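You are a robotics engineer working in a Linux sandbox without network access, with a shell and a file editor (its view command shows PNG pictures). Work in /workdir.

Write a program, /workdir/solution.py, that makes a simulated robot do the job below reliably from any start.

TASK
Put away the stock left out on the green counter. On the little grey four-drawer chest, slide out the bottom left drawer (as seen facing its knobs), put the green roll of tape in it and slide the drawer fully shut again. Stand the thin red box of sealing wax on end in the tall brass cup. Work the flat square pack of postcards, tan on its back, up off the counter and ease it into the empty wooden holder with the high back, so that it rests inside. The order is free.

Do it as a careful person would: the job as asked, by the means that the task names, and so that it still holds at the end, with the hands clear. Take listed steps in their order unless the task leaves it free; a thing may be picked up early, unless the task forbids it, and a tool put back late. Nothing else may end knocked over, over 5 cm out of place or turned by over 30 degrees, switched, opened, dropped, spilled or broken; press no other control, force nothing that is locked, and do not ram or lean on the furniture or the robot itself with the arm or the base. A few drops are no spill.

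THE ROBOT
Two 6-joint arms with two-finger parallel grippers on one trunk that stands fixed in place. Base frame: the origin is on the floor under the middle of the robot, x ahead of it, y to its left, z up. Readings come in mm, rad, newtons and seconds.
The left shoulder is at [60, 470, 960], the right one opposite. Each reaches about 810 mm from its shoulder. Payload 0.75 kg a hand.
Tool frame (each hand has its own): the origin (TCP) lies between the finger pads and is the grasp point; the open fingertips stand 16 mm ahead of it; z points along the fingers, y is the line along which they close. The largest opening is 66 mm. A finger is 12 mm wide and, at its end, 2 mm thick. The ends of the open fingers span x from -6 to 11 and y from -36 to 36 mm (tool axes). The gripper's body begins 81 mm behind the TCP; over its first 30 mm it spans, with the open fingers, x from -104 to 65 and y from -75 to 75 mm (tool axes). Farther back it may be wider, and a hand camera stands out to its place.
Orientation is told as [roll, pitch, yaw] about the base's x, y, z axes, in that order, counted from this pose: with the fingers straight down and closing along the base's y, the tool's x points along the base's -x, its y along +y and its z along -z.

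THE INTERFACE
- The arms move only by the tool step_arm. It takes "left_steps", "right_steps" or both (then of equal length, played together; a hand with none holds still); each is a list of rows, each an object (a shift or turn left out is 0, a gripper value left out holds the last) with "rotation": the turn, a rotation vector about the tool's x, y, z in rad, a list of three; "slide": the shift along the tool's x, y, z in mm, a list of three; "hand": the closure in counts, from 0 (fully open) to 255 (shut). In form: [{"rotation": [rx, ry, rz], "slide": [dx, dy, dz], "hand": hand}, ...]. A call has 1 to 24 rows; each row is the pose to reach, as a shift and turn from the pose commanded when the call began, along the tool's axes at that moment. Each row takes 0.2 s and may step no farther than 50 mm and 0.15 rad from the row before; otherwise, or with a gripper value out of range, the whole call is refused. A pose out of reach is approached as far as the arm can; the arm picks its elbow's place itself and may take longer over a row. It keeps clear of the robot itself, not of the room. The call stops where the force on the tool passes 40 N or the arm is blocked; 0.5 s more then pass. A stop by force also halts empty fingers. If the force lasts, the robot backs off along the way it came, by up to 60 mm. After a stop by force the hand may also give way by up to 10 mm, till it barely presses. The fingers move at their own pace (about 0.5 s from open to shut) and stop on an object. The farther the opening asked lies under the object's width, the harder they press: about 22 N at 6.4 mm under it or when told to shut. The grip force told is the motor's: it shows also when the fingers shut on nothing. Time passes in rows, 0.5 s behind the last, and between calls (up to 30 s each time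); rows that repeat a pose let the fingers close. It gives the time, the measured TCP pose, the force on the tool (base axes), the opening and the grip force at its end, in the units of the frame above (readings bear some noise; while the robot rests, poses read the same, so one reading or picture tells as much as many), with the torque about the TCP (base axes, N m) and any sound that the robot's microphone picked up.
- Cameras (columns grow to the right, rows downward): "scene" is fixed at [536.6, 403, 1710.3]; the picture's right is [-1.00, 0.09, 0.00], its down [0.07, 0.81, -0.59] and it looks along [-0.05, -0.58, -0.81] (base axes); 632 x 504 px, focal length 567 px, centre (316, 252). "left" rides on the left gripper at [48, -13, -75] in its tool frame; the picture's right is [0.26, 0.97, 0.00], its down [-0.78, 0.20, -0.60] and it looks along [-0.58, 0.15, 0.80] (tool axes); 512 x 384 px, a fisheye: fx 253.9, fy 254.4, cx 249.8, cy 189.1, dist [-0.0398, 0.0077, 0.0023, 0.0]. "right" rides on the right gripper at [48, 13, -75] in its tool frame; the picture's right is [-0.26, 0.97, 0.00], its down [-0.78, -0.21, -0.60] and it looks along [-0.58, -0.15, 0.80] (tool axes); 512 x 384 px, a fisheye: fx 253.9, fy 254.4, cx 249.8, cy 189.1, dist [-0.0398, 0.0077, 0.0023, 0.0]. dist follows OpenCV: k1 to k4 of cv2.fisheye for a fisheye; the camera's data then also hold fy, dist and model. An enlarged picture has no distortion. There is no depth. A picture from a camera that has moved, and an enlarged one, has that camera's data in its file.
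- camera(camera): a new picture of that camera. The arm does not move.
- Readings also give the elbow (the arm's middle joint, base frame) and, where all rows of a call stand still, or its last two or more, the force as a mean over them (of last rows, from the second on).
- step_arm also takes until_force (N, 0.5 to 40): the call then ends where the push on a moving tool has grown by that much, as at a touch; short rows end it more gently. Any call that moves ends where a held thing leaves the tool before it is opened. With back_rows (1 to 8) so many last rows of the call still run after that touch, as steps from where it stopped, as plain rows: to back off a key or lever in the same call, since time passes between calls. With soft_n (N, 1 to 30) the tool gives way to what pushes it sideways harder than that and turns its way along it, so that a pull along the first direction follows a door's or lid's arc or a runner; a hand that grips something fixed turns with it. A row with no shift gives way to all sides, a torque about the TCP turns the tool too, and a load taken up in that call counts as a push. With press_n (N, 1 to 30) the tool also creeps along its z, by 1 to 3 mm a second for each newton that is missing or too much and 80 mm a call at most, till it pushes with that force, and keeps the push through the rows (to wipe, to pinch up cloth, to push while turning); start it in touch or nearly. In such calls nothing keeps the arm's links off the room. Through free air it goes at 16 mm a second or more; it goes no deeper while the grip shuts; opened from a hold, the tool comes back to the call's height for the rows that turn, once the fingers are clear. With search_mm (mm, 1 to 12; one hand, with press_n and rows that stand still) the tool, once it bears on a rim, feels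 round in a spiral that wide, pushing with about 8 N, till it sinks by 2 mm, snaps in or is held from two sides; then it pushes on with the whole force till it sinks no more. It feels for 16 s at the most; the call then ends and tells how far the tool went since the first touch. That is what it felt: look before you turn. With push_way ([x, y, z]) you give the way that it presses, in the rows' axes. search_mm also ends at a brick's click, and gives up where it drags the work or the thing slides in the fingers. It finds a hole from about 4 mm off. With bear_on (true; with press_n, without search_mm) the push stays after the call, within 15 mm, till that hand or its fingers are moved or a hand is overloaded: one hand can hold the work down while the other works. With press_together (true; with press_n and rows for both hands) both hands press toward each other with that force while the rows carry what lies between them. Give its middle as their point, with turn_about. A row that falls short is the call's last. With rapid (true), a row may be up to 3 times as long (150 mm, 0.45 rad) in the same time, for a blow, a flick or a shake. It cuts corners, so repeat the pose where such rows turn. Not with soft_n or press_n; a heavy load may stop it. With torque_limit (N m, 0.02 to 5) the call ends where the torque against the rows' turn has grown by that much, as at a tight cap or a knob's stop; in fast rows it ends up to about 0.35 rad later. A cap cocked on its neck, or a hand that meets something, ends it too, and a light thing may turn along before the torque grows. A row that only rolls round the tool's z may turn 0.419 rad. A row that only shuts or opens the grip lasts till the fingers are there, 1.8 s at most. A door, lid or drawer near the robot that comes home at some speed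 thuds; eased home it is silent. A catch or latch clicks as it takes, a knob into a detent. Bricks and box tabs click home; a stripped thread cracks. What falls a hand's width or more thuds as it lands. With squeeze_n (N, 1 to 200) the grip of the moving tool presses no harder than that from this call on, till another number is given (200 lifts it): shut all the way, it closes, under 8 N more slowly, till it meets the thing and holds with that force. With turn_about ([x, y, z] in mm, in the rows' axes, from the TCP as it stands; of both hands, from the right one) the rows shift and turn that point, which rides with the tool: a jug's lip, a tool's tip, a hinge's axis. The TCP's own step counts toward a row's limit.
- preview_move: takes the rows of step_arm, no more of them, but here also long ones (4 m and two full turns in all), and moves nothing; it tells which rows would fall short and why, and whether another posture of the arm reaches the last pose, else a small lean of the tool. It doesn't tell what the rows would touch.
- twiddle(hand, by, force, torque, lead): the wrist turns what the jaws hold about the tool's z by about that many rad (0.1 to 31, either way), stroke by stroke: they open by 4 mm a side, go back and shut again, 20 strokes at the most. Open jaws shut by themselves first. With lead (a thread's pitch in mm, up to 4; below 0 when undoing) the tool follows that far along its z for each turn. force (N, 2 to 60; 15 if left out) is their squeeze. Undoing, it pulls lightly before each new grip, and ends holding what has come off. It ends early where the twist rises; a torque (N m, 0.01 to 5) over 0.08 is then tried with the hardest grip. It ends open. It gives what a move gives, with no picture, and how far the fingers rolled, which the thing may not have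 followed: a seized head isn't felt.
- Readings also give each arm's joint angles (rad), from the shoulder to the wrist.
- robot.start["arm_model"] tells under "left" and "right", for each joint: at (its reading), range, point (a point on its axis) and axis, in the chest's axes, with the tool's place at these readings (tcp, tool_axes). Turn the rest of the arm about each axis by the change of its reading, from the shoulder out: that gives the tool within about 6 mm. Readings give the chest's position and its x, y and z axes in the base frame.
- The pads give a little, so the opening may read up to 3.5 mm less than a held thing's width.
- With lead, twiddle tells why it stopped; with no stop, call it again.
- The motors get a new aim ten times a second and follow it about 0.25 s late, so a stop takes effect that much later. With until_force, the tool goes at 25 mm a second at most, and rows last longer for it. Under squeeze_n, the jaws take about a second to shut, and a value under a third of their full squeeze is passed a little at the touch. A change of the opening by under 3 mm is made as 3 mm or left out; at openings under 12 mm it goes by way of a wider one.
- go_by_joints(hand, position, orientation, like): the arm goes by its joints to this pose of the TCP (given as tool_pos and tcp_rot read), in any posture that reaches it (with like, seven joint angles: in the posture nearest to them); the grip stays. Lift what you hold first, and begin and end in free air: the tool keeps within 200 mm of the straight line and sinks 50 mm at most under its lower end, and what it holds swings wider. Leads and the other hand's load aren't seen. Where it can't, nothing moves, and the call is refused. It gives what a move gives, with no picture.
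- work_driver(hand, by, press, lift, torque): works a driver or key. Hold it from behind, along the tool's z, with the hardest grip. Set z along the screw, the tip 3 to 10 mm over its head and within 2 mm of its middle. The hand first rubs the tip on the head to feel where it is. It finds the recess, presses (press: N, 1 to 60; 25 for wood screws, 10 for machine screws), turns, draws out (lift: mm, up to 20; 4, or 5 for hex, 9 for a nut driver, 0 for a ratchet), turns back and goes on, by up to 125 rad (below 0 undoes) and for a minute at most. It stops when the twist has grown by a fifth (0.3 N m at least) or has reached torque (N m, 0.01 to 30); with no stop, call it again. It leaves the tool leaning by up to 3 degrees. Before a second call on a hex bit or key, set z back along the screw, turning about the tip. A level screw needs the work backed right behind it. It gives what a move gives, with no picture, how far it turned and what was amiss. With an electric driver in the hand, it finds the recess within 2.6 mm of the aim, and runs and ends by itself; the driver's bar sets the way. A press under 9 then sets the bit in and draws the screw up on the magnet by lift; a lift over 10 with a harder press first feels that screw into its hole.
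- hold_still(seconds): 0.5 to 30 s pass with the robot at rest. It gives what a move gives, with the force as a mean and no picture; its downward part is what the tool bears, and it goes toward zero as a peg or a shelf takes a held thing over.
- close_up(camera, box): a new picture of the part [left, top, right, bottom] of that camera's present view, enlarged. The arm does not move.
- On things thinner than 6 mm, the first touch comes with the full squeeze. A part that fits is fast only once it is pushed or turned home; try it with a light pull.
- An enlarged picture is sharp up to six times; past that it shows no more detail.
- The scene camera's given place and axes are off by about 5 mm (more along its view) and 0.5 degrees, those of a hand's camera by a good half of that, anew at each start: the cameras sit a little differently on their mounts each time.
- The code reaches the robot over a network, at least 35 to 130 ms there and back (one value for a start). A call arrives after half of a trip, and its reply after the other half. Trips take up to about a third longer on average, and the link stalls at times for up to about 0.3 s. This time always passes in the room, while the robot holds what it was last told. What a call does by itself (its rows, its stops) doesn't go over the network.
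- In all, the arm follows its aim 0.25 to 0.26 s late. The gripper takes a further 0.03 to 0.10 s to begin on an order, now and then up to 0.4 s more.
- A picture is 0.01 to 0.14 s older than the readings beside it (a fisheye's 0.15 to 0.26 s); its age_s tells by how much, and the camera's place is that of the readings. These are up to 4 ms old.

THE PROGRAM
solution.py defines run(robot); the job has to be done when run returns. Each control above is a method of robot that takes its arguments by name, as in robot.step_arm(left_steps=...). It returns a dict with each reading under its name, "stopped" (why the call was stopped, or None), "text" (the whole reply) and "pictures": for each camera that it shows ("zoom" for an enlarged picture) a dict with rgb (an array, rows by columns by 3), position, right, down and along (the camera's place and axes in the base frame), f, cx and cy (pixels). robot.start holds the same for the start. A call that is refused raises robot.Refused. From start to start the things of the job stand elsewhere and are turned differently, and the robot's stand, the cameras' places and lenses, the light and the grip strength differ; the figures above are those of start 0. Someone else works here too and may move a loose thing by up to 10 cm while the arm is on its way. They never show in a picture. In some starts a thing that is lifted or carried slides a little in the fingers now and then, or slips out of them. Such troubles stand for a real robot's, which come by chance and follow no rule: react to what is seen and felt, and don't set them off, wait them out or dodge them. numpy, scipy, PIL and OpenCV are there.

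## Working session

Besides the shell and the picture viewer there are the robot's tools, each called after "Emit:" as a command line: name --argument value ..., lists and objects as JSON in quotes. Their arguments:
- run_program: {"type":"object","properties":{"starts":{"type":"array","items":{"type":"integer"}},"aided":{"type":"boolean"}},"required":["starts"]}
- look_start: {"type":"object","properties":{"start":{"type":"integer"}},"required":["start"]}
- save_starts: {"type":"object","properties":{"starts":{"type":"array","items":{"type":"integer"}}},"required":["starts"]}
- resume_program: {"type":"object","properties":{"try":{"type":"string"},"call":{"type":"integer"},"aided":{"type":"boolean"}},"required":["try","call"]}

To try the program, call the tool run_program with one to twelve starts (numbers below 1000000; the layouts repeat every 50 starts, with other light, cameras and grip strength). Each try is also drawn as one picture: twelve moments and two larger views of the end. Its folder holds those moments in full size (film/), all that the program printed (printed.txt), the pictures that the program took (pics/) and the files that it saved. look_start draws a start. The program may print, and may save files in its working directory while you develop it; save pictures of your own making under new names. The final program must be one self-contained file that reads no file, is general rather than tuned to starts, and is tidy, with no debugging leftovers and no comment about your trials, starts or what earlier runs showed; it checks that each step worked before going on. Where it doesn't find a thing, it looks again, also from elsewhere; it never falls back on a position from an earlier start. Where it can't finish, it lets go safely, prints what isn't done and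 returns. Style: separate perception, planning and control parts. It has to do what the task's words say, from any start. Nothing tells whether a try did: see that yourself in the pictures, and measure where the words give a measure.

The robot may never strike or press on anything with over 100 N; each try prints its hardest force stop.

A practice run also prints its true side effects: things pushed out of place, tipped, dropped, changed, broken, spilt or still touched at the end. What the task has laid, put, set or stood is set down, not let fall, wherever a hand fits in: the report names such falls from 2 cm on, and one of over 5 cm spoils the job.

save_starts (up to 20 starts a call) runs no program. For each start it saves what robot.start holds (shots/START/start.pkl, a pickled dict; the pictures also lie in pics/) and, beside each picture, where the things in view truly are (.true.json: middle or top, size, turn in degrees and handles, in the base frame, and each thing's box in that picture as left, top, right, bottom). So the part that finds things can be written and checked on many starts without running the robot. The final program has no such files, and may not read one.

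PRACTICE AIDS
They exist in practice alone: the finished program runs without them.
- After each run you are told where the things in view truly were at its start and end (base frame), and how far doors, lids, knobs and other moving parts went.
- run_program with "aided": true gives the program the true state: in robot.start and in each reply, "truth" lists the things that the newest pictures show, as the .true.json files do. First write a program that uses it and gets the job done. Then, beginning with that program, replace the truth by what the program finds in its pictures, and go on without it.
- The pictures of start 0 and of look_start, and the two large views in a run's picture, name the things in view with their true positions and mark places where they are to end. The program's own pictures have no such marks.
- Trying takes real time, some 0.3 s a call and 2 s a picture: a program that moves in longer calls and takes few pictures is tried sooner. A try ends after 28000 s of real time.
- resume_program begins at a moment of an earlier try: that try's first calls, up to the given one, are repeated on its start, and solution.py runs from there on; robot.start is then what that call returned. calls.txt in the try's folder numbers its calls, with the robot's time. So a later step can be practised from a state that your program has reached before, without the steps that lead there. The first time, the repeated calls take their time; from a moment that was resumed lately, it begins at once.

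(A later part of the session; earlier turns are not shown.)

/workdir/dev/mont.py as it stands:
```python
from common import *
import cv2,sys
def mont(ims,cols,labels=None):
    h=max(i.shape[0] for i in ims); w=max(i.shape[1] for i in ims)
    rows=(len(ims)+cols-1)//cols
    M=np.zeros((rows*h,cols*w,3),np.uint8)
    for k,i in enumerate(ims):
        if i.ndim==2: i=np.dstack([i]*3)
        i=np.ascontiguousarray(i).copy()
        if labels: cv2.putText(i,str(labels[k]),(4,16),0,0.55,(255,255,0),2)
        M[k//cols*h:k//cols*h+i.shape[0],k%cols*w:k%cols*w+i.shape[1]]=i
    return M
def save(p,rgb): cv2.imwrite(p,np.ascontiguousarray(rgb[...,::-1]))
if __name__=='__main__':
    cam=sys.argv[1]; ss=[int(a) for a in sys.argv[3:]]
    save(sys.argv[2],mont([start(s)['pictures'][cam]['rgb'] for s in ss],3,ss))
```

View /tmp/a.png

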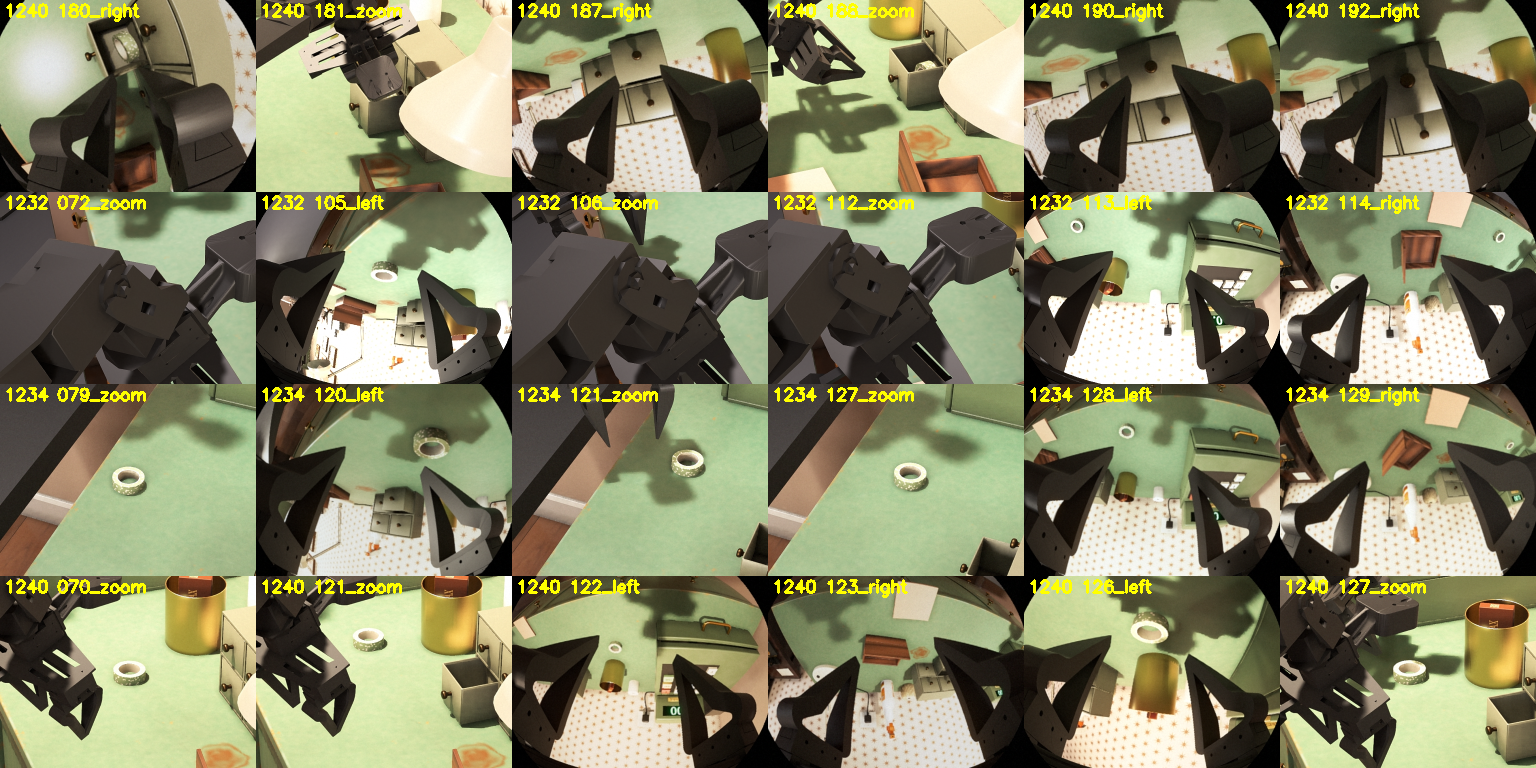

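```bash
cd /workdir; md5sum solution.py
```

```text
8f4837630690cc3a2b9bec2b89e8c260  solution.py
```

Emit:
run_program --starts '[1242,1243,1244,1245,1247,1248,1249,1216,1205,1218]'

```text
start 1242: the program ran to its end; ended at 562 s after 264 calls; force stops 0; side effects: none; picture: runs/036_start1242/film.png
truly, at the start (base frame, mm): third small drawer middle [547.0, 18.0, 888.0], slid to 0.0 (shut 0.0, open 50.0); washi tape roll middle [316.0, 141.0, 867.0], turned 12.0 degrees; third small drawer tray top [547.0, 18.0, 868.0], turned -90.0 degrees; sealing wax box middle [293.0, 283.0, 883.0], turned -27.0 degrees; postcard pack middle [262.0, -159.0, 863.0], turned -90.0 degrees; postcard box top [418.0, -122.0, 865.0], turned -13.0 degrees; postcard box middle [418.0, -122.0, 901.0], turned -13.0 degrees; second small drawer middle [547.0, -58.0, 953.0], slid to 0.0 (shut 0.0, open 50.0); first small drawer middle [547.0, 18.0, 953.0], slid to 0.0 (shut 0.0, open 50.0); small drawer chest middle [550.0, -20.0, 927.0], turned -90.0 degrees; fourth small drawer middle [547.0, -58.0, 888.0], slid to 0.0 (shut 0.0, open 50.0); cash key middle [451.0, 397.0, 965.0], slid to -0.0 (shut 0.0, open 3.0); brass cup middle [555.0, 203.0, 910.0], turned -177.0 degrees; spray bottle trigger middle [643.0, -200.0, 1085.0], turned to -0.0 degrees (shut 0.0, open 20.0); add key middle [493.0, 397.0, 965.0], slid to -0.0 (shut 0.0, open 3.0); three key middle [451.0, 442.0, 965.0], slid to -0.0 (shut 0.0, open 3.0)
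truly, at the end (base frame, mm): third small drawer middle [548.0, 18.0, 888.0], slid to -0.0 (shut 0.0, open 50.0); sealing wax box middle [555.0, 202.0, 918.0], turned 46.0 degrees; postcard pack middle [426.0, -88.0, 916.0], turned -13.0 degrees; postcard box top [418.0, -122.0, 865.0], turned -13.0 degrees; cash key middle [451.0, 397.0, 965.0], slid to -0.0 (shut 0.0, open 3.0); three key middle [451.0, 442.0, 965.0], slid to -0.0 (shut 0.0, open 3.0); two dollar coin middle [372.0, 422.0, 876.0], turned -90.0 degrees; add key middle [493.0, 397.0, 965.0], slid to -0.0 (shut 0.0, open 3.0); two key middle [451.0, 481.0, 965.0], slid to -0.0 (shut 0.0, open 3.0); zero key middle [409.0, 520.0, 965.0], slid to -0.0 (shut 0.0, open 3.0); six key middle [493.0, 442.0, 965.0], slid to -0.0 (shut 0.0, open 3.0); clear key middle [535.0, 397.0, 965.0], slid to -0.0 (shut 0.0, open 3.0); one key middle [451.0, 520.0, 965.0], slid to -0.0 (shut 0.0, open 3.0); postcard box middle [418.0, -122.0, 901.0], turned -13.0 degrees; five key middle [493.0, 481.0, 965.0], slid to -0.0 (shut 0.0, open 3.0); nine key middle [535.0, 442.0, 965.0], slid to -0.0 (shut 0.0, open 3.0)
truly, parts that move: third small drawer slides from 0 (shut) to 50 (open) mm: 0 at the start, 0 to 50 on the way, -0 at the end; second small drawer slides from 0 (shut) to 50 (open) mm: 0 at the start, 0 to 0 on the way, 0 at the end; first small drawer slides from 0 (shut) to 50 (open) mm: 0 at the start, 0 to 0 on the way, 0 at the end; fourth small drawer slides from 0 (shut) to 50 (open) mm: 0 at the start, 0 to 0 on the way, 0 at the end; cash key slides from 0 (shut) to 3 (open) mm: -0 at the start, -0 to -0 on the way, -0 at the end; spray bottle trigger turns from 0 (shut) to 20 (open) degrees: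 -0 at the start, -0 to -0 on the way, -0 at the end; add key slides from 0 (shut) to 3 (open) mm: -0 at the start, -0 to -0 on the way, -0 at the end; three key slides from 0 (shut) to 3 (open) mm: -0 at the start, -0 to -0 on the way, -0 at the end
Setback: the pack has moved.

start 1243: the program ran to its end; ended at 445 s after 212 calls; force stops 0; side effects: none; picture: runs/036_start1243/film.png
truly, at the start (base frame, mm): third small drawer middle [547.0, 18.0, 888.0], slid to 0.0 (shut 0.0, open 50.0); washi tape roll middle [331.0, 124.0, 867.0], turned -45.0 degrees; third small drawer tray top [547.0, 18.0, 868.0], turned -90.0 degrees; sealing wax box middle [284.0, 238.0, 883.0], turned -11.0 degrees; postcard pack middle [262.0, -159.0, 863.0], turned -90.0 degrees; postcard box top [406.0, -205.0, 865.0], turned -62.0 degrees; postcard box middle [406.0, -205.0, 901.0], turned -62.0 degrees; brass cup middle [464.0, 180.0, 910.0], turned 35.0 degrees; second small drawer middle [547.0, -58.0, 953.0], slid to 0.0 (shut 0.0, open 50.0); first small drawer middle [547.0, 18.0, 953.0], slid to 0.0 (shut 0.0, open 50.0); small drawer chest middle [550.0, -20.0, 927.0], turned -90.0 degrees; fourth small drawer middle [547.0, -58.0, 888.0], slid to 0.0 (shut 0.0, open 50.0); cash key middle [451.0, 397.0, 965.0], slid to -0.0 (shut 0.0, open 3.0); spray bottle trigger middle [643.0, -200.0, 1085.0], turned to -0.0 degrees (shut 0.0, open 20.0); add key middle [493.0, 397.0, 965.0], slid to -0.0 (shut 0.0, open 3.0); three key middle [451.0, 442.0, 965.0], slid to -0.0 (shut 0.0, open 3.0)
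truly, at the end (base frame, mm): sealing wax box middle [462.0, 179.0, 918.0], turned 45.0 degrees; postcard pack middle [435.0, -187.0, 916.0], turned 118.0 degrees; postcard box top [406.0, -205.0, 865.0], turned -62.0 degrees; cash key middle [451.0, 397.0, 965.0], slid to -0.0 (shut 0.0, open 3.0); three key middle [451.0, 442.0, 965.0], slid to -0.0 (shut 0.0, open 3.0); postcard box middle [406.0, -205.0, 901.0], turned -62.0 degrees; two dollar coin middle [372.0, 422.0, 876.0], turned -90.0 degrees; add key middle [493.0, 397.0, 965.0], slid to -0.0 (shut 0.0, open 3.0); two key middle [451.0, 481.0, 965.0], slid to -0.0 (shut 0.0, open 3.0); zero key middle [409.0, 520.0, 965.0], slid to -0.0 (shut 0.0, open 3.0); six key middle [493.0, 442.0, 965.0], slid to -0.0 (shut 0.0, open 3.0); brass cup middle [464.0, 180.0, 910.0], turned 35.0 degrees; one key middle [451.0, 520.0, 965.0], slid to -0.0 (shut 0.0, open 3.0); clear key middle [535.0, 397.0, 965.0], slid to -0.0 (shut 0.0, open 3.0); five key middle [493.0, 481.0, 965.0], slid to -0.0 (shut 0.0, open 3.0); nine key middle [535.0, 442.0, 965.0], slid to -0.0 (shut 0.0, open 3.0)
truly, parts that move: third small drawer slides from 0 (shut) to 50 (open) mm: 0 at the start, 0 to 50 on the way, -0 at the end; second small drawer slides from 0 (shut) to 50 (open) mm: 0 at the start, 0 to 0 on the way, 0 at the end; first small drawer slides from 0 (shut) to 50 (open) mm: 0 at the start, 0 to 0 on the way, 0 at the end; fourth small drawer slides from 0 (shut) to 50 (open) mm: 0 at the start, 0 to 0 on the way, 0 at the end; cash key slides from 0 (shut) to 3 (open) mm: -0 at the start, -0 to -0 on the way, -0 at the end; spray bottle trigger turns from 0 (shut) to 20 (open) degrees: -0 at the start, -0 to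 -0 on the way, -0 at the end; add key slides from 0 (shut) to 3 (open) mm: -0 at the start, -0 to -0 on the way, -0 at the end; three key slides from 0 (shut) to 3 (open) mm: -0 at the start, -0 to -0 on the way, -0 at the end

start 1244: the program ran to its end; ended at 399 s after 199 calls; force stops 0; side effects: none; picture: runs/036_start1244/film.png
truly, at the start (base frame, mm): third small drawer middle [597.0, 18.0, 888.0], slid to 0.0 (shut 0.0, open 50.0); washi tape roll middle [378.0, 51.0, 867.0], turned 124.0 degrees; third small drawer tray top [597.0, 18.0, 868.0], turned -90.0 degrees; sealing wax box middle [349.0, 267.0, 883.0], turned -176.0 degrees; postcard pack middle [312.0, -159.0, 863.0], turned -90.0 degrees; postcard box top [485.0, -179.0, 865.0], turned 6.0 degrees; cash key middle [501.0, 397.0, 965.0], slid to -0.0 (shut 0.0, open 3.0); postcard box middle [485.0, -179.0, 901.0], turned 6.0 degrees; add key middle [543.0, 397.0, 965.0], slid to -0.0 (shut 0.0, open 3.0); three key middle [501.0, 442.0, 965.0], slid to -0.0 (shut 0.0, open 3.0); second small drawer middle [597.0, -58.0, 953.0], slid to 0.0 (shut 0.0, open 50.0); first small drawer middle [597.0, 18.0, 953.0], slid to 0.0 (shut 0.0, open 50.0); clear key middle [585.0, 397.0, 965.0], slid to -0.0 (shut 0.0, open 3.0); small drawer chest middle [600.0, -20.0, 927.0], turned -90.0 degrees; fourth small drawer middle [597.0, -58.0, 888.0], slid to 0.0 (shut 0.0, open 50.0); zero key middle [459.0, 520.0, 965.0], slid to -0.0 (shut 0.0, open 3.0)
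truly, at the end (base frame, mm): third small drawer middle [598.0, 18.0, 888.0], slid to -0.0 (shut 0.0, open 50.0); third small drawer tray top [599.0, 18.0, 868.0], turned -90.0 degrees; sealing wax box middle [703.0, 160.0, 918.0], turned -114.0 degrees; brass cup top [703.0, 160.0, 864.0], turned -76.0 degrees; postcard pack middle [481.0, -144.0, 916.0], turned -174.0 degrees; postcard box top [485.0, -179.0, 865.0], turned 6.0 degrees; cash key middle [501.0, 397.0, 965.0], slid to -0.0 (shut 0.0, open 3.0); add key middle [543.0, 397.0, 965.0], slid to -0.0 (shut 0.0, open 3.0); zero key middle [459.0, 520.0, 965.0], slid to -0.0 (shut 0.0, open 3.0); two key middle [501.0, 481.0, 965.0], slid to -0.0 (shut 0.0, open 3.0); postcard box middle [485.0, -179.0, 901.0], turned 6.0 degrees; one key middle [501.0, 520.0, 965.0], slid to -0.0 (shut 0.0, open 3.0); clear key middle [585.0, 397.0, 965.0], slid to -0.0 (shut 0.0, open 3.0); cash drawer middle [483.0, 519.0, 889.0], slid to 0.0 (shut 0.0, open 170.0); nine key middle [585.0, 442.0, 965.0], slid to -0.0 (shut 0.0, open 3.0); desk lamp middle [551.0, -460.0, 1088.0], turned -90.0 degrees
truly, parts that move: third small drawer slides from 0 (shut) to 50 (open) mm: 0 at the start, 0 to 50 on the way, -0 at the end; cash key slides from 0 (shut) to 3 (open) mm: -0 at the start, -0 to -0 on the way, -0 at the end; add key slides from 0 (shut) to 3 (open) mm: -0 at the start, -0 to -0 on the way, -0 at the end; three key slides from 0 (shut) to 3 (open) mm: -0 at the start, -0 to -0 on the way, -0 at the end; second small drawer slides from 0 (shut) to 50 (open) mm: 0 at the start, 0 to 0.1 on the way, 0.1 at the end; first small drawer slides from 0 (shut) to 50 (open) mm: 0 at the start, 0 to 0 on the way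, 0 at the end; clear key slides from 0 (shut) to 3 (open) mm: -0 at the start, -0 to -0 on the way, -0 at the end; fourth small drawer slides from 0 (shut) to 50 (open) mm: 0 at the start, 0 to 0 on the way, 0 at the end

start 1245: the program ran to its end; ended at 477 s after 235 calls; force stops 0; side effects: none; picture: runs/036_start1245/film.png
truly, at the start (base frame, mm): third small drawer middle [597.0, 18.0, 888.0], slid to 0.0 (shut 0.0, open 50.0); washi tape roll middle [396.0, 169.0, 867.0], turned 161.0 degrees; third small drawer tray top [597.0, 18.0, 868.0], turned -90.0 degrees; sealing wax box middle [516.0, 217.0, 883.0], turned -58.0 degrees; postcard pack middle [312.0, -159.0, 863.0], turned -90.0 degrees; postcard box top [576.0, -250.0, 865.0], turned -113.0 degrees; second small drawer middle [597.0, -58.0, 953.0], slid to 0.0 (shut 0.0, open 50.0); first small drawer middle [597.0, 18.0, 953.0], slid to 0.0 (shut 0.0, open 50.0); cash key middle [501.0, 397.0, 965.0], slid to -0.0 (shut 0.0, open 3.0); small drawer chest middle [600.0, -20.0, 927.0], turned -90.0 degrees; fourth small drawer middle [597.0, -58.0, 888.0], slid to 0.0 (shut 0.0, open 50.0); add key middle [543.0, 397.0, 965.0], slid to -0.0 (shut 0.0, open 3.0); postcard box middle [576.0, -250.0, 901.0], turned -113.0 degrees; three key middle [501.0, 442.0, 965.0], slid to -0.0 (shut 0.0, open 3.0); spray bottle trigger middle [693.0, -200.0, 1085.0], turned to -0.0 degrees (shut 0.0, open 20.0)
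truly, at the end (base frame, mm): third small drawer middle [598.0, 19.0, 888.0], slid to -0.0 (shut 0.0, open 50.0); third small drawer tray top [598.0, 19.0, 868.0], turned -91.0 degrees; sealing wax box middle [659.0, 135.0, 918.0], turned 61.0 degrees; brass cup top [659.0, 137.0, 864.0], turned 175.0 degrees; postcard pack middle [607.0, -264.0, 916.0], turned 67.0 degrees; postcard box top [576.0, -250.0, 865.0], turned -113.0 degrees; cash key middle [501.0, 397.0, 965.0], slid to -0.0 (shut 0.0, open 3.0); three key middle [501.0, 442.0, 965.0], slid to -0.0 (shut 0.0, open 3.0); add key middle [543.0, 397.0, 965.0], slid to -0.0 (shut 0.0, open 3.0); zero key middle [459.0, 520.0, 965.0], slid to -0.0 (shut 0.0, open 3.0); two key middle [501.0, 481.0, 965.0], slid to -0.0 (shut 0.0, open 3.0); six key middle [543.0, 442.0, 965.0], slid to -0.0 (shut 0.0, open 3.0); one key middle [501.0, 520.0, 965.0], slid to -0.0 (shut 0.0, open 3.0); five key middle [543.0, 481.0, 965.0], slid to -0.0 (shut 0.0, open 3.0); clear key middle [585.0, 397.0, 965.0], slid to -0.0 (shut 0.0, open 3.0); cash drawer middle [483.0, 519.0, 889.0], slid to 0.0 (shut 0.0, open 170.0)
truly, parts that move: third small drawer slides from 0 (shut) to 50 (open) mm: 0 at the start, 0 to 50 on the way, -0 at the end; second small drawer slides from 0 (shut) to 50 (open) mm: 0 at the start, 0 to 0.1 on the way, 0.1 at the end; first small drawer slides from 0 (shut) to 50 (open) mm: 0 at the start, 0 to 0 on the way, 0 at the end; cash key slides from 0 (shut) to 3 (open) mm: -0 at the start, -0 to -0 on the way, -0 at the end; fourth small drawer slides from 0 (shut) to 50 (open) mm: 0 at the start, 0 to 0 on the way, 0 at the end; add key slides from 0 (shut) to 3 (open) mm: -0 at the start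, -0 to -0 on the way, -0 at the end; three key slides from 0 (shut) to 3 (open) mm: -0 at the start, -0 to -0 on the way, -0 at the end; spray bottle trigger turns from 0 (shut) to 20 (open) degrees: -0 at the start, -0 to -0 on the way, -0 at the end
Setback: the pack has moved.

start 1247: the program ran to its end; ended at 434 s after 216 calls; force stops 0; side effects: none; picture: runs/036_start1247/film.png
truly, at the start (base frame, mm): third small drawer middle [597.0, 18.0, 888.0], slid to 0.0 (shut 0.0, open 50.0); washi tape roll middle [446.0, 138.0, 867.0], turned -82.0 degrees; third small drawer tray top [597.0, 18.0, 868.0], turned -90.0 degrees; sealing wax box middle [340.0, 303.0, 883.0], turned -167.0 degrees; postcard pack middle [312.0, -159.0, 863.0], turned -90.0 degrees; postcard box top [485.0, -228.0, 865.0], turned 168.0 degrees; postcard box middle [485.0, -228.0, 901.0], turned 168.0 degrees; second small drawer middle [597.0, -58.0, 953.0], slid to 0.0 (shut 0.0, open 50.0); brass cup middle [523.0, 291.0, 910.0], turned 8.0 degrees; first small drawer middle [597.0, 18.0, 953.0], slid to 0.0 (shut 0.0, open 50.0); cash key middle [501.0, 397.0, 965.0], slid to -0.0 (shut 0.0, open 3.0); small drawer chest middle [600.0, -20.0, 927.0], turned -90.0 degrees; fourth small drawer middle [597.0, -58.0, 888.0], slid to 0.0 (shut 0.0, open 50.0); add key middle [543.0, 397.0, 965.0], slid to -0.0 (shut 0.0, open 3.0); three key middle [501.0, 442.0, 965.0], slid to -0.0 (shut 0.0, open 3.0); spray bottle trigger middle [693.0, -200.0, 1085.0], turned to -0.0 degrees (shut 0.0, open 20.0)
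truly, at the end (base frame, mm): third small drawer middle [597.0, 19.0, 888.0], slid to -0.0 (shut 0.0, open 50.0); third small drawer tray top [597.0, 19.0, 868.0], turned -91.0 degrees; sealing wax box middle [521.0, 291.0, 918.0], turned -97.0 degrees; postcard pack middle [479.0, -262.0, 916.0], turned 168.0 degrees; postcard box top [485.0, -228.0, 865.0], turned 168.0 degrees; cash key middle [501.0, 397.0, 965.0], slid to -0.0 (shut 0.0, open 3.0); three key middle [501.0, 442.0, 965.0], slid to -0.0 (shut 0.0, open 3.0); postcard box middle [485.0, -228.0, 901.0], turned 168.0 degrees; brass cup middle [523.0, 291.0, 910.0], turned 8.0 degrees; add key middle [543.0, 397.0, 965.0], slid to -0.0 (shut 0.0, open 3.0); zero key middle [459.0, 520.0, 965.0], slid to -0.0 (shut 0.0, open 3.0); two key middle [501.0, 481.0, 965.0], slid to -0.0 (shut 0.0, open 3.0); one key middle [501.0, 520.0, 965.0], slid to -0.0 (shut 0.0, open 3.0); clear key middle [585.0, 397.0, 965.0], slid to -0.0 (shut 0.0, open 3.0); cash drawer middle [483.0, 519.0, 889.0], slid to 0.0 (shut 0.0, open 170.0); desk lamp middle [551.0, -460.0, 1088.0], turned -90.0 degrees
truly, parts that move: third small drawer slides from 0 (shut) to 50 (open) mm: 0 at the start, 0 to 50 on the way, -0 at the end; second small drawer slides from 0 (shut) to 50 (open) mm: 0 at the start, 0 to 0.1 on the way, 0.1 at the end; first small drawer slides from 0 (shut) to 50 (open) mm: 0 at the start, 0 to 0 on the way, 0 at the end; cash key slides from 0 (shut) to 3 (open) mm: -0 at the start, -0 to -0 on the way, -0 at the end; fourth small drawer slides from 0 (shut) to 50 (open) mm: 0 at the start, 0 to 0 on the way, 0 at the end; add key slides from 0 (shut) to 3 (open) mm: -0 at the start, -0 to -0 on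 the way, -0 at the end; three key slides from 0 (shut) to 3 (open) mm: -0 at the start, -0 to -0 on the way, -0 at the end; spray bottle trigger turns from 0 (shut) to 20 (open) degrees: -0 at the start, -0 to -0 on the way, -0 at the end
Setback: the tape has moved.

start 1248: the program ran to its end; ended at 403 s after 205 calls; force stops 0; side effects: none; picture: runs/036_start1248/film.png
truly, at the start (base frame, mm): third small drawer middle [597.0, 18.0, 888.0], slid to 0.0 (shut 0.0, open 50.0); washi tape roll middle [356.0, 58.0, 867.0], turned 21.0 degrees; third small drawer tray top [597.0, 18.0, 868.0], turned -90.0 degrees; sealing wax box middle [393.0, 265.0, 883.0], turned -62.0 degrees; postcard pack middle [312.0, -159.0, 863.0], turned -90.0 degrees; postcard box top [467.0, -213.0, 865.0], turned 73.0 degrees; postcard box middle [467.0, -213.0, 901.0], turned 73.0 degrees; second small drawer middle [597.0, -58.0, 953.0], slid to 0.0 (shut 0.0, open 50.0); first small drawer middle [597.0, 18.0, 953.0], slid to 0.0 (shut 0.0, open 50.0); brass cup middle [585.0, 166.0, 910.0], turned -142.0 degrees; cash key middle [501.0, 397.0, 965.0], slid to -0.0 (shut 0.0, open 3.0); small drawer chest middle [600.0, -20.0, 927.0], turned -90.0 degrees; fourth small drawer middle [597.0, -58.0, 888.0], slid to 0.0 (shut 0.0, open 50.0); add key middle [543.0, 397.0, 965.0], slid to -0.0 (shut 0.0, open 3.0); spray bottle trigger middle [693.0, -200.0, 1085.0], turned to -0.0 degrees (shut 0.0, open 20.0); three key middle [501.0, 442.0, 965.0], slid to -0.0 (shut 0.0, open 3.0)
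truly, at the end (base frame, mm): third small drawer middle [604.0, 15.0, 888.0], slid to -0.0 (shut 0.0, open 50.0); third small drawer tray top [604.0, 15.0, 868.0], turned -91.0 degrees; sealing wax box middle [583.0, 163.0, 918.0], turned 47.0 degrees; postcard pack middle [434.0, -199.0, 916.0], turned 73.0 degrees; postcard box top [466.0, -213.0, 865.0], turned 73.0 degrees; postcard box middle [466.0, -213.0, 901.0], turned 73.0 degrees; cash key middle [501.0, 397.0, 965.0], slid to -0.0 (shut 0.0, open 3.0); three key middle [501.0, 442.0, 965.0], slid to -0.0 (shut 0.0, open 3.0); zero key middle [459.0, 520.0, 965.0], slid to -0.0 (shut 0.0, open 3.0); add key middle [543.0, 397.0, 965.0], slid to -0.0 (shut 0.0, open 3.0); two key middle [501.0, 481.0, 965.0], slid to -0.0 (shut 0.0, open 3.0); six key middle [543.0, 442.0, 965.0], slid to -0.0 (shut 0.0, open 3.0); one key middle [501.0, 520.0, 965.0], slid to -0.0 (shut 0.0, open 3.0); five key middle [543.0, 481.0, 965.0], slid to -0.0 (shut 0.0, open 3.0); clear key middle [585.0, 397.0, 965.0], slid to -0.0 (shut 0.0, open 3.0); cash drawer middle [483.0, 519.0, 889.0], slid to 0.0 (shut 0.0, open 170.0)
truly, parts that move: third small drawer slides from 0 (shut) to 50 (open) mm: 0 at the start, 0 to 50 on the way, -0 at the end; second small drawer slides from 0 (shut) to 50 (open) mm: 0 at the start, 0 to 0.3 on the way, 0.3 at the end; first small drawer slides from 0 (shut) to 50 (open) mm: 0 at the start, 0 to 0 on the way, 0 at the end; cash key slides from 0 (shut) to 3 (open) mm: -0 at the start, -0 to -0 on the way, -0 at the end; fourth small drawer slides from 0 (shut) to 50 (open) mm: 0 at the start, 0 to 0 on the way, 0 at the end; add key slides from 0 (shut) to 3 (open) mm: -0 at the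 start, -0 to -0 on the way, -0 at the end; spray bottle trigger turns from 0 (shut) to 20 (open) degrees: -0 at the start, -0 to -0 on the way, -0 at the end; three key slides from 0 (shut) to 3 (open) mm: -0 at the start, -0 to -0 on the way, -0 at the end

start 1249: the program ran to its end; ended at 394 s after 202 calls; force stops 0; side effects: none; picture: runs/036_start1249/film.png
truly, at the start (base frame, mm): third small drawer middle [597.0, -82.0, 888.0], slid to 0.0 (shut 0.0, open 50.0); washi tape roll middle [368.0, -51.0, 867.0], turned 83.0 degrees; third small drawer tray top [597.0, -82.0, 868.0], turned -90.0 degrees; sealing wax box middle [383.0, 198.0, 883.0], turned -39.0 degrees; postcard pack middle [312.0, -259.0, 863.0], turned -90.0 degrees; postcard box top [503.0, -302.0, 865.0], turned 149.0 degrees; brass cup middle [514.0, 87.0, 910.0], turned -94.0 degrees; first small drawer middle [597.0, -82.0, 953.0], slid to 0.0 (shut 0.0, open 50.0); second small drawer middle [596.0, -158.0, 953.0], slid to 0.0 (shut 0.0, open 50.0); postcard box middle [503.0, -302.0, 901.0], turned 149.0 degrees; add key middle [543.0, 297.0, 965.0], slid to -0.0 (shut 0.0, open 3.0); small drawer chest middle [600.0, -120.0, 927.0], turned -90.0 degrees; fourth small drawer middle [596.0, -158.0, 888.0], slid to 0.0 (shut 0.0, open 50.0); clear key middle [585.0, 297.0, 965.0], slid to -0.0 (shut 0.0, open 3.0); two key middle [501.0, 381.0, 965.0], slid to -0.0 (shut 0.0, open 3.0)
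truly, at the end (base frame, mm): third small drawer middle [599.0, -82.0, 888.0], slid to -0.0 (shut 0.0, open 50.0); third small drawer tray top [599.0, -82.0, 868.0], turned -91.0 degrees; sealing wax box middle [513.0, 86.0, 918.0], turned 38.0 degrees; postcard pack middle [486.0, -331.0, 915.0], turned 149.0 degrees; postcard box top [503.0, -302.0, 865.0], turned 149.0 degrees; cash key middle [501.0, 297.0, 965.0], slid to -0.0 (shut 0.0, open 3.0); three key middle [501.0, 342.0, 965.0], slid to -0.0 (shut 0.0, open 3.0); add key middle [543.0, 297.0, 965.0], slid to -0.0 (shut 0.0, open 3.0); postcard box middle [503.0, -302.0, 901.0], turned 149.0 degrees; six key middle [543.0, 342.0, 965.0], slid to -0.0 (shut 0.0, open 3.0); five key middle [543.0, 381.0, 965.0], slid to -0.0 (shut 0.0, open 3.0); cash drawer middle [483.0, 419.0, 889.0], slid to 0.0 (shut 0.0, open 170.0); clear key middle [585.0, 297.0, 965.0], slid to -0.0 (shut 0.0, open 3.0); nine key middle [585.0, 342.0, 965.0], slid to -0.0 (shut 0.0, open 3.0); eight key middle [585.0, 381.0, 965.0], slid to -0.0 (shut 0.0, open 3.0); seven key middle [585.0, 420.0, 965.0], slid to -0.0 (shut 0.0, open 3.0)
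truly, parts that move: third small drawer slides from 0 (shut) to 50 (open) mm: 0 at the start, 0 to 50 on the way, -0 at the end; first small drawer slides from 0 (shut) to 50 (open) mm: 0 at the start, 0 to 0 on the way, 0 at the end; second small drawer slides from 0 (shut) to 50 (open) mm: 0 at the start, 0 to 0.1 on the way, 0.1 at the end; add key slides from 0 (shut) to 3 (open) mm: -0 at the start, -0 to -0 on the way, -0 at the end; fourth small drawer slides from 0 (shut) to 50 (open) mm: 0 at the start, 0 to 0 on the way, 0 at the end; clear key slides from 0 (shut) to 3 (open) mm: -0 at the start, -0 to -0 on the way, -0 at the end; two key slides from 0 (shut) to 3 (open) mm: -0 at the start, -0 to -0 on the way, -0 at the end; one key slides from 0 (shut) to 3 (open) mm: -0 at the start, -0 to -0 on the way, -0 at the end

start 1216: the program ran to its end; ended at 510 s after 235 calls; force stops 0; side effects: none; picture: runs/036_start1216/film.png
truly, at the start (base frame, mm): third small drawer middle [547.0, 18.0, 888.0], slid to 0.0 (shut 0.0, open 50.0); washi tape roll middle [320.0, 73.0, 867.0], turned 142.0 degrees; third small drawer tray top [547.0, 18.0, 868.0], turned -90.0 degrees; sealing wax box middle [308.0, 262.0, 883.0], turned -25.0 degrees; postcard pack middle [262.0, -159.0, 863.0], turned -90.0 degrees; postcard box top [414.0, -225.0, 865.0], turned 23.0 degrees; brass cup middle [431.0, 69.0, 910.0], turned -43.0 degrees; postcard box middle [414.0, -225.0, 901.0], turned 23.0 degrees; second small drawer middle [547.0, -58.0, 953.0], slid to 0.0 (shut 0.0, open 50.0); first small drawer middle [547.0, 18.0, 953.0], slid to 0.0 (shut 0.0, open 50.0); small drawer chest middle [550.0, -20.0, 927.0], turned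 -90.0 degrees; fourth small drawer middle [547.0, -58.0, 888.0], slid to 0.0 (shut 0.0, open 50.0); cash key middle [451.0, 397.0, 965.0], slid to -0.0 (shut 0.0, open 3.0); spray bottle trigger middle [643.0, -200.0, 1085.0], turned to -0.0 degrees (shut 0.0, open 20.0); six key middle [493.0, 442.0, 965.0], slid to -0.0 (shut 0.0, open 3.0)
truly, at the end (base frame, mm): sealing wax box middle [440.0, 99.0, 918.0], turned 29.0 degrees; brass cup top [440.0, 101.0, 864.0], turned -42.0 degrees; postcard pack middle [400.0, -193.0, 916.0], turned -157.0 degrees; postcard box top [414.0, -225.0, 865.0], turned 23.0 degrees; postcard box middle [414.0, -225.0, 901.0], turned 23.0 degrees; three key middle [451.0, 442.0, 965.0], slid to -0.0 (shut 0.0, open 3.0); two dollar coin middle [372.0, 422.0, 876.0], turned -90.0 degrees; two key middle [451.0, 481.0, 965.0], slid to -0.0 (shut 0.0, open 3.0); zero key middle [409.0, 520.0, 965.0], slid to -0.0 (shut 0.0, open 3.0); one key middle [451.0, 520.0, 965.0], slid to -0.0 (shut 0.0, open 3.0); brass cup middle [440.0, 101.0, 910.0], turned -42.0 degrees; five key middle [493.0, 481.0, 965.0], slid to -0.0 (shut 0.0, open 3.0); four key middle [493.0, 520.0, 965.0], slid to -0.0 (shut 0.0, open 3.0); desk lamp middle [501.0, -460.0, 1088.0], turned -90.0 degrees; cash drawer middle [433.0, 519.0, 889.0], slid to 0.0 (shut 0.0, open 170.0); cash register middle [500.0, 520.0, 960.0], turned -90.0 degrees
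truly, parts that move: third small drawer slides from 0 (shut) to 50 (open) mm: 0 at the start, 0 to 50 on the way, -0 at the end; second small drawer slides from 0 (shut) to 50 (open) mm: 0 at the start, 0 to 0.1 on the way, 0.1 at the end; first small drawer slides from 0 (shut) to 50 (open) mm: 0 at the start, 0 to 0.1 on the way, 0.1 at the end; fourth small drawer slides from 0 (shut) to 50 (open) mm: 0 at the start, 0 to 0 on the way, 0 at the end; cash key slides from 0 (shut) to 3 (open) mm: -0 at the start, -0 to -0 on the way, -0 at the end; spray bottle trigger turns from 0 (shut) to 20 (open) degrees: -0 at the start, -0 to -0 on the way, -0 at the end; six key slides from 0 (shut) to 3 (open) mm: -0 at the start, -0 to -0 on the way, -0 at the end; five key slides from 0 (shut) to 3 (open) mm: -0 at the start, -0 to -0 on the way, -0 at the end

start 1205: the program ran to its end; ended at 396 s after 199 calls; force stops 0; side effects: none; picture: runs/036_start1205/film.png
truly, at the start (base frame, mm): third small drawer middle [597.0, -32.0, 888.0], slid to 0.0 (shut 0.0, open 50.0); washi tape roll middle [306.0, 28.0, 867.0], turned 118.0 degrees; third small drawer tray top [597.0, -32.0, 868.0], turned -90.0 degrees; sealing wax box middle [342.0, 153.0, 883.0], turned 173.0 degrees; brass cup top [548.0, 236.0, 864.0], turned 27.0 degrees; postcard pack middle [312.0, -209.0, 863.0], turned -90.0 degrees; postcard box top [470.0, -275.0, 865.0], turned -106.0 degrees; postcard box middle [470.0, -275.0, 901.0], turned -106.0 degrees; cash key middle [501.0, 347.0, 965.0], slid to -0.0 (shut 0.0, open 3.0); second small drawer middle [597.0, -108.0, 953.0], slid to 0.0 (shut 0.0, open 50.0); brass cup middle [548.0, 236.0, 910.0],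 turned 27.0 degrees; first small drawer middle [597.0, -32.0, 953.0], slid to 0.0 (shut 0.0, open 50.0); add key middle [543.0, 347.0, 965.0], slid to -0.0 (shut 0.0, open 3.0); small drawer chest middle [600.0, -70.0, 927.0], turned -90.0 degrees; three key middle [501.0, 392.0, 965.0], slid to -0.0 (shut 0.0, open 3.0); fourth small drawer middle [597.0, -108.0, 888.0], slid to 0.0 (shut 0.0, open 50.0)
truly, at the end (base frame, mm): third small drawer middle [598.0, -32.0, 888.0], slid to -0.0 (shut 0.0, open 50.0); third small drawer tray top [598.0, -32.0, 868.0], turned -90.0 degrees; sealing wax box middle [544.0, 236.0, 918.0], turned -101.0 degrees; brass cup top [548.0, 236.0, 864.0], turned 27.0 degrees; postcard pack middle [503.0, -284.0, 916.0], turned -106.0 degrees; postcard box top [470.0, -275.0, 865.0], turned -106.0 degrees; cash key middle [501.0, 347.0, 965.0], slid to -0.0 (shut 0.0, open 3.0); three key middle [501.0, 392.0, 965.0], slid to -0.0 (shut 0.0, open 3.0); zero key middle [459.0, 470.0, 965.0], slid to -0.0 (shut 0.0, open 3.0); postcard box middle [470.0, -275.0, 901.0], turned -106.0 degrees; add key middle [543.0, 347.0, 965.0], slid to -0.0 (shut 0.0, open 3.0); one key middle [501.0, 470.0, 965.0], slid to -0.0 (shut 0.0, open 3.0); cash drawer middle [483.0, 469.0, 889.0], slid to 0.0 (shut 0.0, open 170.0); brass cup middle [548.0, 236.0, 910.0], turned 27.0 degrees; clear key middle [585.0, 347.0, 965.0], slid to -0.0 (shut 0.0, open 3.0); cash register middle [550.0, 470.0, 960.0], turned -90.0 degrees
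truly, parts that move: third small drawer slides from 0 (shut) to 50 (open) mm: 0 at the start, 0 to 50 on the way, -0 at the end; cash key slides from 0 (shut) to 3 (open) mm: -0 at the start, -0 to -0 on the way, -0 at the end; second small drawer slides from 0 (shut) to 50 (open) mm: 0 at the start, 0 to 0.1 on the way, 0.1 at the end; first small drawer slides from 0 (shut) to 50 (open) mm: 0 at the start, 0 to 0 on the way, 0 at the end; add key slides from 0 (shut) to 3 (open) mm: -0 at the start, -0 to -0 on the way, -0 at the end; three key slides from 0 (shut) to 3 (open) mm: -0 at the start, -0 to -0 on the way, -0 at the end; fourth small drawer slides from 0 (shut) to 50 (open) mm: 0 at the start, 0 to 0 on the way, 0 at the end; two key slides from 0 (shut) to 3 (open) mm: -0 at the start, -0 to -0 on the way, -0 at the end

start 1218: the program ran to its end; ended at 445 s after 230 calls; force stops 0; side effects: none; picture: runs/036_start1218/film.png
truly, at the start (base frame, mm): third small drawer middle [647.0, -32.0, 888.0], slid to 0.0 (shut 0.0, open 50.0); washi tape roll middle [396.0, 96.0, 867.0], turned -140.0 degrees; third small drawer tray top [647.0, -32.0, 868.0], turned -90.0 degrees; sealing wax box middle [563.0, 240.0, 883.0], turned -104.0 degrees; brass cup top [513.0, 78.0, 864.0], turned 166.0 degrees; postcard pack middle [362.0, -209.0, 863.0], turned -90.0 degrees; postcard box top [513.0, -289.0, 865.0], turned 117.0 degrees; brass cup middle [513.0, 78.0, 910.0], turned 166.0 degrees; postcard box middle [513.0, -289.0, 901.0], turned 117.0 degrees; cash key middle [551.0, 347.0, 965.0], slid to -0.0 (shut 0.0, open 3.0); second small drawer middle [647.0, -108.0, 953.0], slid to 0.0 (shut 0.0, open 50.0);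 first small drawer middle [647.0, -32.0, 953.0], slid to 0.0 (shut 0.0, open 50.0); three key middle [551.0, 392.0, 965.0], slid to -0.0 (shut 0.0, open 3.0); add key middle [593.0, 347.0, 965.0], slid to -0.0 (shut 0.0, open 3.0); small drawer chest middle [650.0, -70.0, 927.0], turned -90.0 degrees; fourth small drawer middle [647.0, -108.0, 888.0], slid to 0.0 (shut 0.0, open 50.0)
truly, at the end (base frame, mm): third small drawer middle [649.0, -32.0, 888.0], slid to -0.0 (shut 0.0, open 50.0); third small drawer tray top [649.0, -32.0, 868.0], turned -91.0 degrees; sealing wax box middle [514.0, 79.0, 918.0], turned 63.0 degrees; brass cup top [513.0, 78.0, 864.0], turned 166.0 degrees; postcard pack middle [483.0, -306.0, 916.0], turned 117.0 degrees; postcard box top [513.0, -289.0, 865.0], turned 117.0 degrees; postcard box middle [513.0, -289.0, 901.0], turned 117.0 degrees; cash key middle [551.0, 347.0, 965.0], slid to -0.0 (shut 0.0, open 3.0); three key middle [551.0, 392.0, 965.0], slid to -0.0 (shut 0.0, open 3.0); add key middle [593.0, 347.0, 965.0], slid to -0.0 (shut 0.0, open 3.0); six key middle [593.0, 392.0, 965.0], slid to -0.0 (shut 0.0, open 3.0); cash drawer middle [533.0, 469.0, 889.0], slid to 0.0 (shut 0.0, open 170.0); brass cup middle [513.0, 78.0, 910.0], turned 166.0 degrees; four key middle [593.0, 470.0, 965.0], slid to -0.0 (shut 0.0, open 3.0); clear key middle [635.0, 347.0, 965.0], slid to -0.0 (shut 0.0, open 3.0); nine key middle [635.0, 392.0, 965.0], slid to -0.0 (shut 0.0, open 3.0)
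truly, parts that move: third small drawer slides from 0 (shut) to 50 (open) mm: 0 at the start, 0 to 50 on the way, -0 at the end; cash key slides from 0 (shut) to 3 (open) mm: -0 at the start, -0 to -0 on the way, -0 at the end; second small drawer slides from 0 (shut) to 50 (open) mm: 0 at the start, 0 to 0 on the way, 0 at the end; first small drawer slides from 0 (shut) to 50 (open) mm: 0 at the start, 0 to 0 on the way, 0 at the end; three key slides from 0 (shut) to 3 (open) mm: -0 at the start, -0 to -0 on the way, -0 at the end; add key slides from 0 (shut) to 3 (open) mm: -0 at the start, -0 to -0 on the way, -0 at the end; fourth small drawer slides from 0 (shut) to 50 (open) mm: 0 at the start, 0 to 0 on the way, 0 at the end; zero key slides from 0 (shut) to 3 (open) mm: -0 at the start, -0 to -0 on the way, -0 at the end
```

```bash
cd /workdir/dev; md5sum /workdir/solution.py; cat /tmp/tq.py; ./py /tmp/tq.py 036 "{1242:(547,18),1243:(547,18),1244:(597,18),1245:(597,18),1247:(597,18),1248:(597,18),1249:(597,-82),1216:(547,18),1205:(597,-32),1218:(647,-32)}"
```

```text
8f4837630690cc3a2b9bec2b89e8c260  /workdir/solution.py
import sys,glob,json,cv2,numpy as np
sys.path.insert(0,'/workdir/dev')
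from mont import mont,save
from PIL import Image
D=eval(sys.argv[2]); ims=[];lab=[]
for s,(x,y) in D.items():
    r=f'/workdir/runs/{sys.argv[1]}_start{s}'; p=np.array([x-45,y,895.]); got=[]
    calls={int(l.split()[0]):l.split()[3] for l in open(r+'/calls.txt')}
    for f in sorted(glob.glob(r+'/pics/*.json')):
        n=int(f.split('/')[-1].split('_')[0]); j=json.load(open(f))
        if j.get('model')=='fisheye' or j['f']<700: continue
        im=np.array(Image.open(f[:-4]+'png').convert('RGB')); d=p-j['position']; z=d@j['along']
        u=np.array([j['cx']+j['f']*(d@j['right'])/z, j['cy']+j['f']*(d@j['down'])/z])
        if np.linalg.norm(u-np.array(im.shape[1::-1])/2)*z/j['f']<48:
            h=int(70*j['f']/z); got.append((n,cv2.resize(cv2.getRectSubPix(im,(2*h,2*h),tuple(map(float,u))),(150,150),interpolation=cv2.INTER_AREA)))
    n=got[-3][0]; hand=[f for f in sorted(glob.glob(r+'/pics/*_right.png')) if int(f.split('/')[-1].split('_')[0])<=n][-1]
    ims+=[cv2.resize(np.array(Image.open(hand).convert('RGB'))[0:260,126:386],(150,150),interpolation=cv2.INTER_AREA)]+[g[1] for g in got[-3:]]; lab+=[str(s)]+[str(g[0]) for g in got[-3:]]
save('/tmp/a.png',mont(ims,8,lab))
```

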